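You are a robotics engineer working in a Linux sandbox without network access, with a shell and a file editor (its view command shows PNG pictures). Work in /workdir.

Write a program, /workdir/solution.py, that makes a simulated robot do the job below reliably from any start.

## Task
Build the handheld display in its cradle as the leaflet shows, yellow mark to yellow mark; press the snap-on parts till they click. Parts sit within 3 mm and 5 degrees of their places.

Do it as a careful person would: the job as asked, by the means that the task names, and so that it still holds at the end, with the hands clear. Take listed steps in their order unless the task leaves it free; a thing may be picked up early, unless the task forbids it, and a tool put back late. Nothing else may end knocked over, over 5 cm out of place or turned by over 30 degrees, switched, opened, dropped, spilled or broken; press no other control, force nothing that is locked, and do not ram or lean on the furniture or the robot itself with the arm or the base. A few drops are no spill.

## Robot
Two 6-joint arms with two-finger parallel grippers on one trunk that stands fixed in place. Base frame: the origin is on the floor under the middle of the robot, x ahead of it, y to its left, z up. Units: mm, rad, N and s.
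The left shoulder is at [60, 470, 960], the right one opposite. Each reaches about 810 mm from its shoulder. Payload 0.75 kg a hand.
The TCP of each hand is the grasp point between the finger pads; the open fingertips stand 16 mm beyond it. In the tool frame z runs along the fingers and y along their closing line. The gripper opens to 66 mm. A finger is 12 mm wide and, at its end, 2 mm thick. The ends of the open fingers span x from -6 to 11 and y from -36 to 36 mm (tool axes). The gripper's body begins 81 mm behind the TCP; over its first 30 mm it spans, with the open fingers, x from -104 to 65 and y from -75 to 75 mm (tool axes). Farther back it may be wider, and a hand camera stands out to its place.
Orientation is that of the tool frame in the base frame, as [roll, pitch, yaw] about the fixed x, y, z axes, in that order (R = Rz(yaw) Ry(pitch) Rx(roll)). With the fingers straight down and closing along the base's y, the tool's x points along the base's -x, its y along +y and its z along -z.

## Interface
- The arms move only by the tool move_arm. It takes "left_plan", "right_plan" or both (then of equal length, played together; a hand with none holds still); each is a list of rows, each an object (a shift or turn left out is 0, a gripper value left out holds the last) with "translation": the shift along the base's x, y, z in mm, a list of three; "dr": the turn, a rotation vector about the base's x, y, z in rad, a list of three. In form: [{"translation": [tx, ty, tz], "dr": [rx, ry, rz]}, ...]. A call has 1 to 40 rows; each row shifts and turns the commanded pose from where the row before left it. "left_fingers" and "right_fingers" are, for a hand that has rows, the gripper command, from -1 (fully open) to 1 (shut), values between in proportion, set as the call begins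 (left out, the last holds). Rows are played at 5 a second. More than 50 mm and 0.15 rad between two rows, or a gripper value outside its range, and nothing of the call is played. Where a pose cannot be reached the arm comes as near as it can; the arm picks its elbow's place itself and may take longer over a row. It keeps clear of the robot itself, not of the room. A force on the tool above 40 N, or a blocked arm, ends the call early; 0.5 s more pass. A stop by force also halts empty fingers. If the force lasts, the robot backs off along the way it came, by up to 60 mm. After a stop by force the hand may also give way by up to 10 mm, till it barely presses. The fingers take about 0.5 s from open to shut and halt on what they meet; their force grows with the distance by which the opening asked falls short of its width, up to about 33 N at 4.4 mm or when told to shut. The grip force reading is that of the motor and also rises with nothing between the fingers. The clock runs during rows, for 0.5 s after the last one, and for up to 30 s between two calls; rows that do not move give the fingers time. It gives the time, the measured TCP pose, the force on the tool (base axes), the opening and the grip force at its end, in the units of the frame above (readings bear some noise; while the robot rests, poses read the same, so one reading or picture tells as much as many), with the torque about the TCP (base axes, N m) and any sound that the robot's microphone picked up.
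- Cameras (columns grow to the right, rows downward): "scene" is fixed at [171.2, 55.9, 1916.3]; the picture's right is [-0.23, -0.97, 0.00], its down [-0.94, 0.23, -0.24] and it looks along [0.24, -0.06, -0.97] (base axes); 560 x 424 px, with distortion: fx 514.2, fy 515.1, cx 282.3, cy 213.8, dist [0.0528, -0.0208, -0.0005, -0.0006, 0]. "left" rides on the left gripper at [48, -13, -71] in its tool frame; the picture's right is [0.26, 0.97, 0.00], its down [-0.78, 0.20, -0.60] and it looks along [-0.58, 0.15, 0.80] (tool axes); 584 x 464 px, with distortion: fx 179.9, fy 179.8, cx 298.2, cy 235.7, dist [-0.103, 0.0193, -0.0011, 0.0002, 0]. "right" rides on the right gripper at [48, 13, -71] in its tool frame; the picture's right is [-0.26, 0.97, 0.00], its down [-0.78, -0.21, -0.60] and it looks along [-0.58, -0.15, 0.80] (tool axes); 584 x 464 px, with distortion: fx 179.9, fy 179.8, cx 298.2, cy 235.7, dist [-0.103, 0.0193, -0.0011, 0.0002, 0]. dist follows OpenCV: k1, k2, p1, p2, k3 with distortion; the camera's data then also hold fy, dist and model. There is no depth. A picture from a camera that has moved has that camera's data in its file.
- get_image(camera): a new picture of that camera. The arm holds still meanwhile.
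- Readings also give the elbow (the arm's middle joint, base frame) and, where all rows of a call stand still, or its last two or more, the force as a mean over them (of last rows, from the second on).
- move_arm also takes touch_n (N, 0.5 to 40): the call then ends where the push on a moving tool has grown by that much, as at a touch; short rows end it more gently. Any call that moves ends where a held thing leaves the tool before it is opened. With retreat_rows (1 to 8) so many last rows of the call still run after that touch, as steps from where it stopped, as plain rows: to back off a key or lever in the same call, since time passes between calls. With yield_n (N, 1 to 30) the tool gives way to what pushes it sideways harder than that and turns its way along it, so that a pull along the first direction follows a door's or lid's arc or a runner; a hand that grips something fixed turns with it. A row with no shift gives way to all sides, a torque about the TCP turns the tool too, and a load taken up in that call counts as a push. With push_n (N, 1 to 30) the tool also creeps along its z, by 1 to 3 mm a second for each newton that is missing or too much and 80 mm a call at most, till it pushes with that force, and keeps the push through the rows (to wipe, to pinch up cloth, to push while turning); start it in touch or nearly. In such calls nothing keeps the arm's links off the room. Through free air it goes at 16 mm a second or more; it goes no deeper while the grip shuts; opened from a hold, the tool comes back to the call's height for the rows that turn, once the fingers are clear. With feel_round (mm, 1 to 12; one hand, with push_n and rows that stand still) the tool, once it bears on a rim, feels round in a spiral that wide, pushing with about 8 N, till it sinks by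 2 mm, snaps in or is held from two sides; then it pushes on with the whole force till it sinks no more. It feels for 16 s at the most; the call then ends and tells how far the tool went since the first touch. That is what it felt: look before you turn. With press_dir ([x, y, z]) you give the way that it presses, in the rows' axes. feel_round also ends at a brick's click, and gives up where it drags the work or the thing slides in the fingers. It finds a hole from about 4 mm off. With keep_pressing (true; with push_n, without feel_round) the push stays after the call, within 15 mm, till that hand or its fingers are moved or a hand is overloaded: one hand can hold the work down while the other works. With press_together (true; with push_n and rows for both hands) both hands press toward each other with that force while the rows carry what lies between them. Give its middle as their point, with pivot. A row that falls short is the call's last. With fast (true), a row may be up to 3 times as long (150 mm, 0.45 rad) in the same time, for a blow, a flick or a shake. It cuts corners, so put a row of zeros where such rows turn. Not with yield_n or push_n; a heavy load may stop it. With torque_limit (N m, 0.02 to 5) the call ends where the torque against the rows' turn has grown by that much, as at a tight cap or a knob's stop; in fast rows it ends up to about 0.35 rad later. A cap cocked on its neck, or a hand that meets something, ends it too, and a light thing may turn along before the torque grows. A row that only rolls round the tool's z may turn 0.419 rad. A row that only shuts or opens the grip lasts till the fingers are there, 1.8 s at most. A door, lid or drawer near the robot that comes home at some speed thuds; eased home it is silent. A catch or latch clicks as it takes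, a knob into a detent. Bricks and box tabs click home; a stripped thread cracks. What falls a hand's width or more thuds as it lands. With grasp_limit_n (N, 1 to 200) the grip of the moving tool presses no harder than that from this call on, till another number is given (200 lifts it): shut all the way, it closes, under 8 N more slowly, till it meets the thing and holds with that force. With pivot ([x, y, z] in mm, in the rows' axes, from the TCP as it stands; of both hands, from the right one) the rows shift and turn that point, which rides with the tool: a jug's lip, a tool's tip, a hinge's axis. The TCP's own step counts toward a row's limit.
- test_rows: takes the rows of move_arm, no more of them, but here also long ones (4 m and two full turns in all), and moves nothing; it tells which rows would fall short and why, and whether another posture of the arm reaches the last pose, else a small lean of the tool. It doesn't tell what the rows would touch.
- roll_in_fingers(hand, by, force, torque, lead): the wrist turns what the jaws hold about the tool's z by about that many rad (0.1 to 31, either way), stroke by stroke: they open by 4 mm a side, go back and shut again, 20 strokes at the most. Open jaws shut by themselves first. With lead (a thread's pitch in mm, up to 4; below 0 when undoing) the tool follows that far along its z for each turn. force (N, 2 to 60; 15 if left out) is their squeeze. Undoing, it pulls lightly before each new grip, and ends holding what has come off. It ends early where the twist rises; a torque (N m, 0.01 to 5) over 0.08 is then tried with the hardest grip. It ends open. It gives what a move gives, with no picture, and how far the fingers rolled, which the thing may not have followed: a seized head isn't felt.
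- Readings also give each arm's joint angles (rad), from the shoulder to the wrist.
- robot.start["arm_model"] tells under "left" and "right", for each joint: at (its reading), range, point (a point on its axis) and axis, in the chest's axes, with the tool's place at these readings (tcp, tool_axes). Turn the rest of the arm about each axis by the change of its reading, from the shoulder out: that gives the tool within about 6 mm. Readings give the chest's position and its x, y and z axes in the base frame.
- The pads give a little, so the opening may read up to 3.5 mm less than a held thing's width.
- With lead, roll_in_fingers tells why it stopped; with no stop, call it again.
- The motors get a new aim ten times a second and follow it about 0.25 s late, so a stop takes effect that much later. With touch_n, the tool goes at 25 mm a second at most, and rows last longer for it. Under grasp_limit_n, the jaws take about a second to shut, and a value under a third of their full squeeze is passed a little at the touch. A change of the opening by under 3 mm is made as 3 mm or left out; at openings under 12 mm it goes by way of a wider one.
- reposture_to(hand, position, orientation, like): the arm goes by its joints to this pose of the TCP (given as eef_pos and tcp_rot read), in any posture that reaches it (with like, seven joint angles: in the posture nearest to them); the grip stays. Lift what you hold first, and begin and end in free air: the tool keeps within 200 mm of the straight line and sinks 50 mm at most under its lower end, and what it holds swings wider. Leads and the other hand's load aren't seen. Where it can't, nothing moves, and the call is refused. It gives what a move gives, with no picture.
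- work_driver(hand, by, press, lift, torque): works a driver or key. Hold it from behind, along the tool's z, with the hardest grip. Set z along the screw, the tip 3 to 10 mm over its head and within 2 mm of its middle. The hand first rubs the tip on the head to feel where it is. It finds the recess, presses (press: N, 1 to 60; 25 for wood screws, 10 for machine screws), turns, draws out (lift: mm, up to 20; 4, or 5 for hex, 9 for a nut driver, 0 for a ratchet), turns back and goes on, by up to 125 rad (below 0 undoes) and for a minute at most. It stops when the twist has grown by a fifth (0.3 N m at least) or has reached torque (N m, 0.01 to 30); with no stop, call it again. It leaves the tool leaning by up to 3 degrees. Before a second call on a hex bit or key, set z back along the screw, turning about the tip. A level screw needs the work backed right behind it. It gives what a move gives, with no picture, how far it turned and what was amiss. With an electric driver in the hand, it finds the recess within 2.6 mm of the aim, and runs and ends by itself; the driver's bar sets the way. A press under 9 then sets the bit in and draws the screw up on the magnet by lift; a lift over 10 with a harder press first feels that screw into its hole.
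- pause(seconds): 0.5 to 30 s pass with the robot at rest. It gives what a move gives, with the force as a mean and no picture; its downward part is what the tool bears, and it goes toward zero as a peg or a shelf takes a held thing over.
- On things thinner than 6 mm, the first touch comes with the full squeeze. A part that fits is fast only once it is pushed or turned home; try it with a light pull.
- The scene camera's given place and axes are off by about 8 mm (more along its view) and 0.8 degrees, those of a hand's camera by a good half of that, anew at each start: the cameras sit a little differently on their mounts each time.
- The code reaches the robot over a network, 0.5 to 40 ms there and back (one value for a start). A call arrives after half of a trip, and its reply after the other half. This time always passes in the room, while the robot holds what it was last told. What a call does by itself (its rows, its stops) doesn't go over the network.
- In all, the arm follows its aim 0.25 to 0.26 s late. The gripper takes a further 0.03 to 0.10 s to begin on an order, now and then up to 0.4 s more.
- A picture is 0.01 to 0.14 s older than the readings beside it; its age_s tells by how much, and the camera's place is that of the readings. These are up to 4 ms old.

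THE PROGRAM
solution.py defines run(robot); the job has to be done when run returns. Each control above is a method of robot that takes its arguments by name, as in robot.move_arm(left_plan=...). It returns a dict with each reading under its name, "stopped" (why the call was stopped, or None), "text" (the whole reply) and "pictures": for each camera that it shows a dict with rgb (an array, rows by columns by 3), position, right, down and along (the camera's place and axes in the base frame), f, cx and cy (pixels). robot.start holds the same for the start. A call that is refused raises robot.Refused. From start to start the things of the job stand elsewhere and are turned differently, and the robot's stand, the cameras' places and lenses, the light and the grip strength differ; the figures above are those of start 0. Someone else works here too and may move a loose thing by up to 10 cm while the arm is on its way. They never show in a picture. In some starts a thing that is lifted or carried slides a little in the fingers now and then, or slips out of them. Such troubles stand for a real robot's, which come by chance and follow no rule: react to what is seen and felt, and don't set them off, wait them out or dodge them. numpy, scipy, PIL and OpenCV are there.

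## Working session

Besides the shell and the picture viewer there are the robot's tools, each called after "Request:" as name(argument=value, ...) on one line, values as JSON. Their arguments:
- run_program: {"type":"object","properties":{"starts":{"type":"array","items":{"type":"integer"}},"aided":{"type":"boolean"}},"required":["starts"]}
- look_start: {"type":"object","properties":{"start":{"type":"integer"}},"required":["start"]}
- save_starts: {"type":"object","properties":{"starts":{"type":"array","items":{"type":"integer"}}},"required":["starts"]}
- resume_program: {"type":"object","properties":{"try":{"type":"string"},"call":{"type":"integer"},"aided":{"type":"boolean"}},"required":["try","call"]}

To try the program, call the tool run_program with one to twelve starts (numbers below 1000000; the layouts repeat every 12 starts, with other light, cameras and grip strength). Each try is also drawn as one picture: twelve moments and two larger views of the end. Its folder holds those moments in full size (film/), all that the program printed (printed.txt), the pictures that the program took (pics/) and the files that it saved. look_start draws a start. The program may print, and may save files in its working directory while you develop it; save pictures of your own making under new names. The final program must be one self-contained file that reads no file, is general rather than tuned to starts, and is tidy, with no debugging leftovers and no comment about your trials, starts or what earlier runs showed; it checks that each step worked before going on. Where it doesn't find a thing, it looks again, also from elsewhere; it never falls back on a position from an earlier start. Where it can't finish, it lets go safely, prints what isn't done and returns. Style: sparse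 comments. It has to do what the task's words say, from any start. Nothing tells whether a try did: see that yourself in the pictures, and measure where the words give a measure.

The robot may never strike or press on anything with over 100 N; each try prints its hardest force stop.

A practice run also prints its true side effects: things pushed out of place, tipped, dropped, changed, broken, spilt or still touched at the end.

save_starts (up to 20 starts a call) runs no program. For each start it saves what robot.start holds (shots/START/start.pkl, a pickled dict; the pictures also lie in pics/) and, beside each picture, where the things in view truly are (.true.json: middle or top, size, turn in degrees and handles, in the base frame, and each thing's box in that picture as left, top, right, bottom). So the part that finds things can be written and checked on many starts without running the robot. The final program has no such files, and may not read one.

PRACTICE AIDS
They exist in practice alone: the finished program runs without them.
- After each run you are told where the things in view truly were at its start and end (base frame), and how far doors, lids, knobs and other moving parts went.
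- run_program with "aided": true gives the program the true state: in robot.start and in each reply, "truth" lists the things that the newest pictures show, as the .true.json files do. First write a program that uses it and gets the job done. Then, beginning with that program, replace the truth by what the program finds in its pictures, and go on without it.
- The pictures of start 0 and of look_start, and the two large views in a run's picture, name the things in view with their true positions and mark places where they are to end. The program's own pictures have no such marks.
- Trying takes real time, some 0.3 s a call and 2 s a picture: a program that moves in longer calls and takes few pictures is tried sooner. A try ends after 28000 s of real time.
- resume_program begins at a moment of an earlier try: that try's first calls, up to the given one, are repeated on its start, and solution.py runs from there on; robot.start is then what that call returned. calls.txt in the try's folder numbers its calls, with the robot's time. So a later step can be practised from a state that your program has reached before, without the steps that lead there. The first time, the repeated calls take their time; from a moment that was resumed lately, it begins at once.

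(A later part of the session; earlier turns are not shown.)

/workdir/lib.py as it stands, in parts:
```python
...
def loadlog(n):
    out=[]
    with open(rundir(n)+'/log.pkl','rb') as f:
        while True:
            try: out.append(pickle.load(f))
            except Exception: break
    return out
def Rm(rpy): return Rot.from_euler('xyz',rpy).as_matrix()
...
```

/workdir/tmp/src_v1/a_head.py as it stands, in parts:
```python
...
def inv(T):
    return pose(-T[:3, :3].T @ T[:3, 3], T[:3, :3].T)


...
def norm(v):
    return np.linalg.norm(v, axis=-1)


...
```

View /workdir/tmp/a.png

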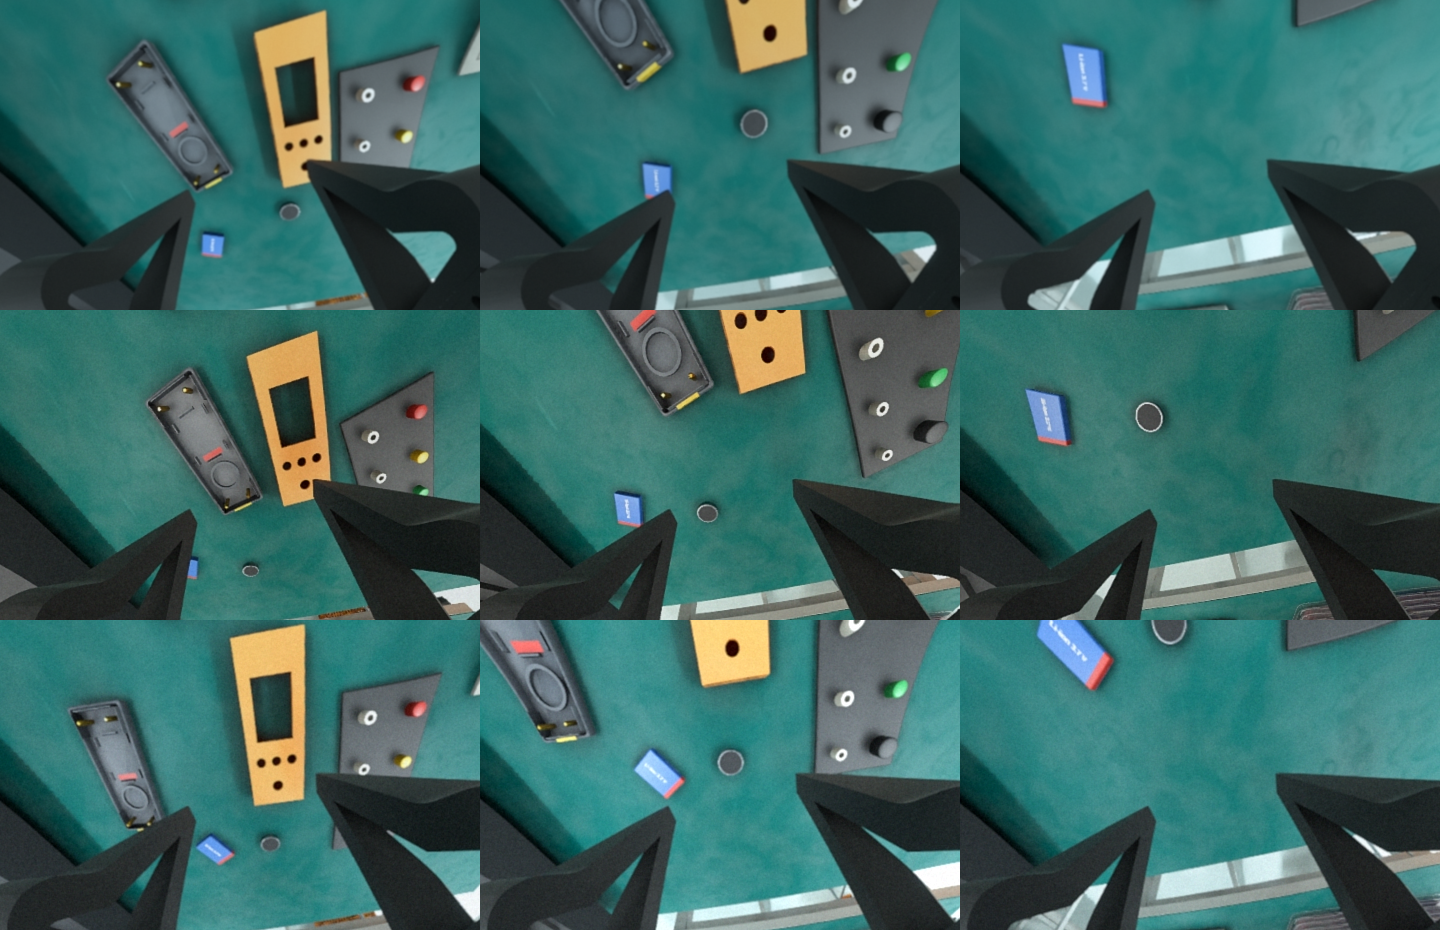

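```bash
cd /workdir && cat > t25.py <<'E'
# slides in the fingers, from truth
import sys
from lib import *
np.set_printoptions(precision=1,suppress=True,linewidth=200)
tot=0
for d in sorted(glob.glob('/workdir/runs/'+sys.argv[1])):
    prev=None;carries=0;held=False
    for n,nm,tag,k,r in loadlog(d):
        if nm!='move_arm' or not r.get('truth'): continue
        s='left' if 'left_plan' in k else 'right'
        T=np.eye(4);T[:3,:3]=Rm(r[s+'_tcp_rot']);T[:3,3]=r[s+'_eef_pos']
        g=r[s+'_grip_force']>2.5 and r[s+'_gripper_width']>3
        if not g: prev=None;held=False;continue
        if not held: carries+=1;held=True
        t=min(r['truth'],key=lambda t:np.linalg.norm(np.array(t['centre'])-(T@[0,0,16,1])[:3]))
        rel=(np.linalg.inv(T)@np.r_[t['centre'],1])[:3]
        if prev and prev[0]==t['name'] and np.linalg.norm(rel)<50:
            mv=np.linalg.norm(T[:3,3]-prev[3])
            if (np.linalg.norm(rel-prev[1])>2.2+0.03*mv or abs(t.get('tilt',0)-prev[2])>3) and t['centre'][2]>760: print(d[-12:],n,t['name'],rel-prev[1],prev[2],t.get('tilt'),'moved %.0f'%mv,r[s+'_contact_force'][2])
        prev=(t['name'],rel,t.get('tilt',0),T[:3,3])
    print(d[-12:],carries);tot+=carries
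print(tot)
E
python3 t25.py '02[0-4]*' | head -70
```

```text
020_start108 3
020_start109 4
021_start109 314 circuit board [-3.7 -3.   0.6] 0 1 moved 67 -5.9
021_start109 348 backlight frame [-2.2 -7.   5.3] 1 1 moved 202 0.6
021_start109 6
022_start109 2
023_start109 352 circuit board [-3.3 -2.6  0.8] 1 0 moved 65 -6.6
023_start109 11
023_start110 136 battery [-0.4  0.7  4.7] 0 2 moved 74 -5.9
023_start110 226 white spacer [ 0.2 -0.2 -0.3] 3 8 moved 1 6.8
023_start110 11
023_start111 321 white spacer [-0.5 -0.  -0.4] 0 7 moved 4 2.0
023_start111 366 back shell [ 1.6  0.1 -3. ] 0 0 moved 3 2.5
023_start111 11
024_start112 447 light guide [-4.9 -1.8 -0.7] 0 6 moved 430 2.0
024_start112 526 black screen [-2.6 -1.5 -0.6] 0 5 moved 269 -0.1
024_start112 655 circuit board [ 1.4 -0.7 -2. ] 0 0 moved 2 1.7
024_start112 19
024_start113 395 back shell [ 2.  -0.9 -2.9] 0 0 moved 4 1.9
024_start113 396 back shell [ 0.5  0.3 -2.7] 0 0 moved 3 2.0
024_start113 465 light guide [-7.6 -0.1 -0.5] 0 6 moved 366 1.9
024_start113 513 diffuser [-4.5  0.8 -1.8] 0 5 moved 273 0.9
024_start113 553 black screen [-4.2 -0.1  0.5] 0 5 moved 179 1.2
024_start113 673 circuit board [ 1.2  0.2 -2.2] 0 0 moved 3 2.1
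024_start113 793 yellow key cap [1.7 0.2 0.3] 2 36 moved 280 -1.0
024_start113 794 yellow key cap [-1.3  3.1 -0.3] 36 3 moved 107 -3.7
024_start113 866 yellow key cap [ 12.4  -2.1 -17.7] 0 0 moved 22 3.2
024_start113 868 yellow key cap [-0.3  1.1 -2. ] 0 0 moved 2 1.3
024_start113 870 yellow key cap [ 1.8  0.3 -1.8] 0 0 moved 3 1.3
024_start113 871 yellow key cap [ 2.7 -1.  -2.3] 0 0 moved 4 5.7
024_start113 873 yellow key cap [ 1.5 -0.1 -3.2] 0 0 moved 4 4.9
024_start113 17
024_start114 362 back shell [ 3.7 -2.1 -5.4] 0 0 moved 7 1.9
024_start114 363 back shell [-0.8  0.7 -2.6] 0 0 moved 3 1.3
024_start114 366 back shell [ 0.8 -0.5 -3. ] 0 0 moved 3 2.1
024_start114 434 light guide [ 4.5  2.2 -1.3] 0 6 moved 431 1.4
024_start114 445 backlight frame [ 1.3 -0.3 -3.3] 0 1 moved 4 2.6
024_start114 446 backlight frame [-0.2 -0.4 -2.7] 1 0 moved 2 3.3
024_start114 474 diffuser [2.6 0.8 1.8] 0 5 moved 360 -0.1
024_start114 486 light guide [ 1.4  0.4 -2.4] 0 0 moved 3 2.9
024_start114 515 black screen [ 3.   1.4 -0.8] 1 5 moved 295 2.1
024_start114 561 steel bezel [ 0.5 -1.2 -0.2] 1 5 moved 19 2.7
024_start114 565 black screen [ 2.1 -1.6 -2.6] 0 0 moved 4 2.9
024_start114 566 black screen [ 2.3 -0.6 -2.2] 0 0 moved 3 3.3
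024_start114 570 light guide [-0.   0.8 -2.2] 1 0 moved 2 3.3
024_start114 639 circuit board [ 1.9  0.6 -2.6] 1 0 moved 3 4.7
024_start114 640 circuit board [ 2.6  0.5 -3. ] 0 0 moved 4 4.2
024_start114 753 yellow key cap [-2.8 -1.2  1.5] 2 39 moved 263 -2.6
024_start114 754 yellow key cap [ 1.  -3.5 -0.1] 39 1 moved 106 -3.0
024_start114 814 green key cap [-1.5 -1.6  0.2] 1 46 moved 244 -1.9
024_start114 815 green key cap [-0.5 -3.3  1.6] 46 1 moved 168 -3.4
024_start114 889 green key cap [-5.2 -2.2 -0.4] 95 119 moved 52 0.8
024_start114 890 green key cap [ 2.2 -2.   0.2] 119 96 moved 32 1.9
024_start114 933 green key cap [-1.6 -1.1  0.8] 91 96 moved 68 -2.8
024_start114 943 green key cap [-0.4  0.2 -0.5] 96 91 moved 1 6.7
024_start114 944 green key cap [ 1.1  0.3 -0.3] 91 81 moved 2 7.6
024_start114 18
024_start115 96 back shell [-7.6 -2.3  1.2] 0 0 moved 81 -5.9
024_start115 98 back shell [-9.8  3.8  0.5] 0 0 moved 234 1.6
024_start115 133 round speaker [-5.8  0.2  0.7] 0 0 moved 79 -5.0
024_start115 135 round speaker [-11.6   8.9  -1.9] 0 0 moved 381 1.5
024_start115 2
104
```

```bash
cd /workdir && python3 - <<'E'
from lib import *
np.set_printoptions(precision=2,suppress=True,linewidth=200)
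for run,a,b in(('024_start113',789,797),('024_start114',811,817)):
  for n,nm,tag,k,r in loadlog(glob.glob('runs/'+run+'*')[0]):
    if a<=n<=b and nm=='move_arm':
        R=Rm(r['right_tcp_rot']);print(n,len(k['right_plan']),np.array(r['right_joint angles'])[[0,1,3,4,5,6]],r['right_eef_pos'],'z',R[:,2],'x',R[:,0])
E
grep "right \[\|left \[ *[0-9]*\. " runs/024_start113/say.txt | grep -v "   left"
```

```text
789 1 [0.19 0.97 1.1  0.45 0.67 2.28] [666.3, -297.5, 763.4] z [ 0.36  0.35 -0.87] x [0.63 0.59 0.5 ]
790 10 [0.19 0.97 1.1  0.46 0.67 2.26] [666.3, -298.8, 762.8] z [ 0.36  0.35 -0.87] x [0.63 0.59 0.5 ]
791 11 [0.19 0.84 1.08 0.4  0.8  2.36] [668.4, -298.0, 838.9] z [ 0.36  0.35 -0.86] x [0.63 0.59 0.5 ]
792 2 [0.19 0.83 1.07 0.4  0.82 2.36] [668.8, -296.9, 847.4] z [ 0.37  0.36 -0.86] x [0.63 0.59 0.51]
793 40 [ 0.81  0.73  1.21 -0.27  0.88 -0.8 ] [498.4, -74.3, 850.1] z [ 0.38  0.09 -0.92] x [ 0.18 -0.98 -0.02]
794 23 [ 1.04  0.69  1.34 -0.54  0.78 -2.02] [414.8, -6.8, 850.2] z [ 0.5   0.13 -0.86] x [0.83 0.21 0.52]
795 5 [ 1.04  0.71  1.35 -0.56  0.77 -2.01] [414.8, -8.3, 837.8] z [ 0.5   0.13 -0.86] x [0.83 0.22 0.51]
797 4 [ 1.04  0.7   1.32 -0.55  0.81 -2.04] [418.0, -8.4, 850.7] z [ 0.51  0.11 -0.86] x [0.83 0.22 0.52]
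811 10 [0.12 0.97 1.08 0.47 0.75 2.1 ] [667.6, -334.2, 764.9] z [ 0.32  0.35 -0.88] x [0.56 0.68 0.48]
812 11 [0.12 0.85 1.06 0.41 0.88 2.19] [668.5, -333.9, 836.1] z [ 0.32  0.35 -0.88] x [0.57 0.67 0.48]
813 2 [0.12 0.84 1.06 0.41 0.89 2.19] [668.7, -333.2, 845.6] z [ 0.33  0.35 -0.88] x [0.56 0.67 0.48]
814 40 [ 0.66  0.76  1.14 -0.13  0.95 -0.39] [541.7, -125.4, 849.5] z [ 0.29  0.1  -0.95] x [-0.42 -0.88 -0.22]
815 28 [ 1.03  0.7   1.32 -0.53  0.81 -2.16] [419.8, -10.4, 848.2] z [ 0.49  0.11 -0.86] x [0.8  0.32 0.5 ]
816 5 [ 1.03  0.72  1.34 -0.55  0.78 -2.14] [419.5, -12.2, 835.7] z [ 0.49  0.11 -0.86] x [0.8  0.33 0.5 ]
46 shell right [ 30. 180. 180.]
89 speaker right [ 30.  30. 165.]
129 battery right [ 30. 180. 180.]
182 spacer right [ 30.  45. 165.]
223 spacer right [ 30.  45. 150.]
271 spacer right [ 30.  45. 165.]
312 spacer right [ 30.  30. 165.]
358 board left [30.  0.  0.]
404 frame left [ 30. 180.   0.]
447 light guide left [ 30. 180.   0.]
497 diffuser left [ 30. 180.   0.]
538 screen left [30.  0.  0.]
577 bezel left [ 30. 180.   0.]
639 cover right [ 30. 180. 180.]
705 red cap right [ 30.  45. 150.]
775 yellow cap right [ 30.  45. 105.]
841 green cap right [ 30.  45. 105.]
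903 knob right [ 30.  30. 165.]
912 knob right [ 30.  30. 165.]
919 knob right [ 30.  30. 165.]
926 knob right [ 30.  30. 165.]
```

```bash
cd /workdir && for r in 023_start109 023_start110 023_start111 024_start112 024_start113 024_start114; do grep -B1 "   left \[" runs/$r/say.txt | grep -v "^--" | paste - - | sed 's/  */ /g' | cut -c1-140; done | sort -k3,3 -s | awk '{$1="";print}' | cut -c5-
```

```text
 battery OK 0.82 n90 s1 [ 0.1 -0.3 0.1 0.1 -0. -6.4] 179 left [ 0.1 -0.2 0. 0.1 -0. -5.4]
 battery OK 0.81 n90 s1 [ 0.4 -0.3 -0.3 -0. -0. 1.7] 157 left [ 0.3 -0.3 -0. 0. 0. 1.3]
 battery OK 0.83 n90 s1 [ 0.6 -0.4 -0.3 0.1 0.2 1.1] 170 left [ 0.5 -0.3 -0. 0.1 0.1 0.8]
 battery OK 0.86 n90 s1 [ 0.3 0. 0.2 0.1 -0. 4. ] 164 left [ 0.2 0. 0. 0. -0. 3.3]
 battery OK 0.85 n90 s1 [ 0.2 -0.3 -0.3 0.1 -0.1 -4.8] 182 left [ 0.2 -0.2 -0. 0.1 0. -4.1]
 battery OK 0.86 n90 s0 [ 0. -0.3 -0.2 0.2 -0.2 -4.8] 166 left [ 0. -0.2 -0. 0.1 -0. -4.1]
 bezel OK 0.73 n224 s1 [-0.5 0.2 1.2 -0.7 -0.4 2.8] 591 left [-0.2 0.1 0.8 -0.2 -0.1 1.1]
 bezel OK 0.75 n224 s1 [ 0.3 0.5 1.3 -0.6 -0.2 0.2] 616 left [ 0.1 0.2 0.9 -0.2 -0.1 0.1]
 bezel OK 0.75 n223 s1 [ 0.7 0.1 1.1 -0.2 0. 0.5] 580 left [ 0.2 0.1 0.8 -0.1 -0. 0.2]
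 board OK 0.77 n473 s0 [-0.1 0.3 -0. 1.2 -0.8 1. ] 373 left [-0. 0.3 -0. 0.3 -0.2 0.9]
 board OK 0.77 n494 s1 [ 0.7 0.3 -0.2 0.9 0.6 3.7] 406 left [ 0.6 0.3 -0. 0.2 0.1 3.3]
 board OK 0.78 n520 s0 [-0.1 -0.2 -0.2 -0. -1.8 -4.6] 372 left [-0. -0.2 -0. 0. -0.5 -4.2]
 board OK 0.73 n481 s0 [-0. -0.2 -0.1 -0.7 0.9 4.4] 387 left [-0. -0.2 -0. -0.2 0.3 3.9]
 board OK 0.79 n521 s0 [ 0.2 0. -0.3 0.7 0.8 0.3] 404 left [ 0.2 0. -0. 0.2 0.3 0.3]
 board OK 0.73 n521 s1 [-0. -0.8 -0.2 -0.2 -1.3 0.3] 375 left [-0. -0.6 -0. -0. -0.4 0.2]
 cover OK 0.74 n276 s1 [ 0.5 -0. 0.7 0.6 4.2 -1.6] 663 left [ 0.3 -0. 0.6 0.2 1.4 -1.4]
 cover OK 0.68 n307 s1 [-0.4 -0. 1.2 0.4 -0.2 1.2] 683 left [-0.3 -0. 0.9 0.1 -0.1 1. ]
 cover OK 0.73 n300 s2 [ 0. -0.5 0.8 -0.1 -3.2 12.2] 651 left [ 0. -0.3 0.6 0. -1. 10.3]
 diffuser OK 0.94 n18 s0 [-0. -0.3 0. -0. 0.1 -0. ] 505 left [ 0. -0.2 0. -0. 0. -0. ]
 diffuser OK 0.88 n18 s4 [-0. -0.8 0.2 -0. -0.2 -8.7] 533 left [-0. -0.7 0. -0. -0. -5.3]
 diffuser OK 0.94 n18 s4 [ 0. 1.1 -0.3 0.1 0.2 1.9] 503 left [ 0. 0.9 -0. 0.1 0. 1.4]
 diffuser OK 0.89 n18 s1 [-0. -0.1 0.6 -0.1 0.3 -1.6] 509 left [ 0. -0.1 0.1 -0. 0. -0.8]
 diffuser OK 0.92 n18 s1 [-0. 0.1 0.5 -0.1 0. 1.8] 538 left [ 0. 0. 0. -0. -0. 1.2]
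 diffuser OK 0.93 n12 s0 [-0. -0.2 -0. -0. -0.2 -3.9] 499 left [ 0. -0.1 -0. -0. -0.1 -2.4]
 frame OK 0.58 n211 s0 [-0.1 -0.1 -0.2 0.3 -0.4 -1.5] 410 left [-0.1 -0.1 -0. 0.1 -0.2 -1.2]
 frame OK 0.53 n220 s0 [ 0. 0. -0. -0.1 -0.5 3.5] 441 left [ 0. 0. -0. -0. -0.2 3. ]
 frame OK 0.52 n221 s1 [ 0.2 0.4 0.1 -0.1 -1.1 -3.1] 409 left [ 0.2 0.4 0. -0.1 -0.3 -2.9]
 frame OK 0.88 n79 s6 [ -0.3 0.1 1. 0.1 0.7 -25.2] 429 left [ -0.3 -0. 0.1 0.1 0.1 -22. ]
 frame OK 0.92 n87 s3 [ 0.1 0.4 0.9 0. 2.3 -13.1] 447 left [ 0.1 0.3 0.1 -0. 0.6 -11.6]
 frame OK 0.91 n88 s1 [0.3 0.2 0.4 0.2 1.1 9.8] 418 left [0.3 0.2 0. 0. 0.3 8.8]
 green cap OK 0.46 n20 s0 [ 0. 0.1 -0.1 -0. 0. 0. ] 880 left [ 0. 0. -0.1 -0. 0. -0. ]
 light guide NO 0.91 n10 s0 [-0. -0.5 -0. -0. 0. 0.6] 447 left [ 0. -0. 0. -0. 0. -0.]
 light guide OK 0.91 n18 s0 [-0. -0.2 0.2 -0. -0.1 1.4] 475 left [-0. -0.2 0. 0. -0. 0.8]
 light guide OK 0.92 n18 s0 [-0. -0.5 -0. -0. 0. -0.5] 446 left [ 0. -0.4 0. 0. 0. -0.3]
 light guide OK 0.90 n18 s1 [-0. 0.1 0.4 0. 0.1 1.9] 472 left [0. 0.1 0. 0. 0. 1.2]
 light guide OK 0.92 n18 s1 [-0. 0.3 0.4 -0. 0.1 2. ] 497 left [ 0. 0.2 0. -0. 0. 1.4]
 light guide OK 0.95 n18 s0 [-0. -0. -0. -0. 0. -0.6] 458 left [-0. -0. -0. 0. 0. -0.4]
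 red cap OK 0.56 n20 s1 [-0.7 -0.5 0.2 0.3 -0.4 0.2] 729 left [-0.5 -0.4 0.1 0.1 -0.2 0. ]
 red cap OK 0.52 n20 s0 [-0.4 -0.1 0.4 0.1 -0.3 0.2] 752 left [-0.3 -0.1 0.2 0. -0.1 0. ]
 red cap OK 0.54 n20 s1 [ 0. -0.6 0.4 0.4 0. -0.1] 713 left [ 0. -0.4 0.2 0.2 0. -0. ]
 screen OK 0.55 n112 s19 [ 0.4 -1.9 0.5 0.2 0.1 41.8] 552 left [ 0.4 -1.8 0.1 0. -0.1 37.3]
 screen OK 0.67 n130 s2 [-0.4 -0.3 -0.5 -0.6 0.5 3.5] 577 left [-0.3 -0.2 -0. -0.2 0.2 3.1]
 screen OK 0.76 n88 s2 [-0.5 -0.4 -0.7 0.7 -0.2 6.2] 539 left [-0.4 -0.3 -0.1 0.2 -0. 5.4]
 shell OK 0.43 n708 s1 [ 0.2 0.2 -0.4 -0.3 -0.9 0.2] 89 left [ 0.2 0.2 -0.1 -0.1 -0.3 0.2]
 shell OK 0.46 n712 s0 [-0.4 -0.2 -0. 0.3 0.3 -2.3] 87 left [-0.3 -0.2 -0. 0.1 0.2 -2.1]
 shell OK 0.48 n709 s1 [ 0.4 -0.6 -0. -0. -0.4 3. ] 84 left [ 0.3 -0.5 -0. 0. -0.2 2.7]
 shell OK 0.74 n334 s2 [-0.9 0.2 -0.1 -0.3 -0.3 0.5] 88 left [-0.7 0.2 -0. -0.1 -0. 0.5]
 shell OK 0.72 n343 s1 [ 0.2 -0.4 0.2 -0. -0.8 -1.8] 89 left [ 0.2 -0.3 0. 0. -0.3 -1.7]
 shell OK 0.75 n330 s2 [-1.1 0.1 -0.1 0. -0.2 -1.6] 84 left [-0.8 0.1 -0. -0. -0. -1.5]
 spacer OK 0.91 n20 s1 [-0.3 0.4 0.2 -0.1 -0.4 0.3] 217 left [-0.2 0.3 0. -0.1 -0.1 0. ]
 spacer OK 0.92 n20 s1 [ 0.2 0.3 0.2 -0.2 -0.1 0.2] 256 left [ 0.1 0.2 0. -0.1 0. 0. ]
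 spacer OK 0.91 n20 s1 [-0.4 0.2 0.2 -0.1 -0.1 -0.1] 293 left [-0.3 0.2 0. -0.1 -0.1 -0. ]
 spacer OK 0.91 n20 s1 [-0. -0.4 0.2 0.1 0.1 0.2] 333 left [-0. -0.2 0. 0.1 -0. 0. ]
 spacer OK 0.91 n14 s2 [-1.2 -0.4 -0. 0.3 -0.9 0.2] 251 left [-0.7 -0.2 0. 0.1 -0.3 -0. ]
 spacer OK 0.94 n20 s0 [ 0.1 -0.6 -0. 0.4 0.1 -0.4] 288 left [ 0.1 -0.4 -0. 0.2 0. -0. ]
 spacer OK 0.95 n20 s1 [-0.6 -0.2 0.1 0.2 -0.4 0.1] 325 left [-0.4 -0.1 0. 0.1 -0.2 0. ]
 spacer OK 0.95 n20 s0 [ 0.1 0.1 -0. -0. 0.1 -0. ] 364 left [ 0.1 0.1 -0. -0. 0. -0. ]
 spacer OK 0.93 n20 s0 [-0. 0. -0. -0. 0. 0.] 208 left [-0. 0. -0. -0. -0. -0.]
 spacer OK 0.91 n20 s0 [ 0.1 -0.5 -0. 0.3 0.1 -0.3] 248 left [ 0.1 -0.3 -0. 0.1 0. -0. ]
 spacer OK 0.92 n20 s0 [-0.1 0.1 -0. -0. -0.1 -0. ] 289 left [-0. 0. -0. -0. -0. -0.]
 spacer OK 0.92 n20 s0 [ 0.1 -0.4 -0. 0.3 0.1 0.3] 331 left [ 0.1 -0.2 -0. 0.1 0. 0. ]
 spacer OK 0.93 n20 s1 [ 0.2 0.3 0.2 -0.2 0.3 -0.1] 208 left [ 0.2 0.2 0. -0.1 0.1 -0. ]
 spacer OK 0.91 n20 s1 [ 0.2 0.4 0.2 -0.1 0.3 -0.2] 256 left [ 0.1 0.3 0. -0.1 0.1 -0. ]
 spacer OK 0.92 n20 s1 [-0.1 -0.3 0.2 0.1 -0.2 -0.1] 297 left [-0. -0.2 0. 0.1 -0. -0. ]
 spacer OK 0.91 n20 s1 [ 0.2 0.4 0.2 -0.1 -0. 0.1] 341 left [ 0.1 0.3 0. -0.1 0.1 0. ]
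 spacer OK 0.94 n20 s0 [-0.1 -0. 0. 0. -0. -0. ] 223 left [-0. -0. 0. 0. -0. -0.]
 spacer OK 0.91 n20 s0 [ 0.2 0.3 0. -0.1 0.2 -0.1] 271 left [ 0.1 0.2 0. -0.1 0.1 -0. ]
 spacer OK 0.94 n20 s0 [-0. -0.2 0. 0.1 -0. -0.1] 312 left [-0. -0.1 0. 0. -0. -0. ]
 spacer OK 0.94 n20 s0 [ 0.2 0.5 0. -0.3 0.1 0.2] 358 left [ 0.2 0.4 0. -0.1 0.1 0. ]
 spacer OK 0.93 n20 s1 [ 0.4 -0.1 0.1 0. 0.4 0.1] 208 left [ 0.3 -0.1 0. 0. 0.1 0. ]
 spacer OK 0.92 n20 s1 [-0.4 0.2 0.1 -0. -0.1 -0. ] 250 left [-0.3 0.1 0. -0. -0.1 -0. ]
 spacer OK 0.93 n20 s1 [ 0.2 -0.4 0.2 0.2 0. -0.1] 292 left [ 0.2 -0.3 0. 0.1 0.1 -0. ]
 spacer OK 0.93 n20 s1 [ 0.2 0.2 0.1 -0.1 0. 0.1] 334 left [ 0.1 0.1 0. -0.1 0.1 0. ]
 speaker OK 0.81 n72 s1 [-0.7 -0.1 0.1 0. -0.3 -0. ] 141 left [-0.5 -0. 0. 0. -0.2 0. ]
 speaker OK 0.85 n72 s1 [ 0.2 0.6 0.5 -0.4 0.5 -0.2] 122 left [ 0.1 0.5 0. -0.1 0. -0. ]
 speaker OK 0.80 n72 s2 [ 0.4 -0.9 0.4 0.3 0.7 0.5] 135 left [ 0.3 -0.7 0. 0.2 0.1 0. ]
 speaker OK 0.85 n72 s1 [-0.6 0.4 0.1 -0.2 -0.4 0.1] 126 left [-0.5 0.3 0. -0.1 -0.1 0. ]
 speaker OK 0.81 n72 s1 [-0.7 0.2 0.4 0. -0.7 0. ] 129 left [-0.6 0.1 0. -0. -0.2 0. ]
 speaker OK 0.87 n72 s1 [-0.6 0. 0.2 -0.1 -0.5 0. ] 127 left [-0.5 0. 0. -0. -0.1 -0. ]
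 yellow cap NO 0.39 n20 s0 [ 0.2 -0.3 -0. 0.2 0.1 -0.1] 820 left [ 0. -0. -0. -0. 0. -0.]
 yellow cap OK 0.45 n20 s0 [-0.1 0.1 -0.1 -0.1 -0. 0. ] 775 left [-0. 0.1 -0.1 -0. -0. -0. ]
```

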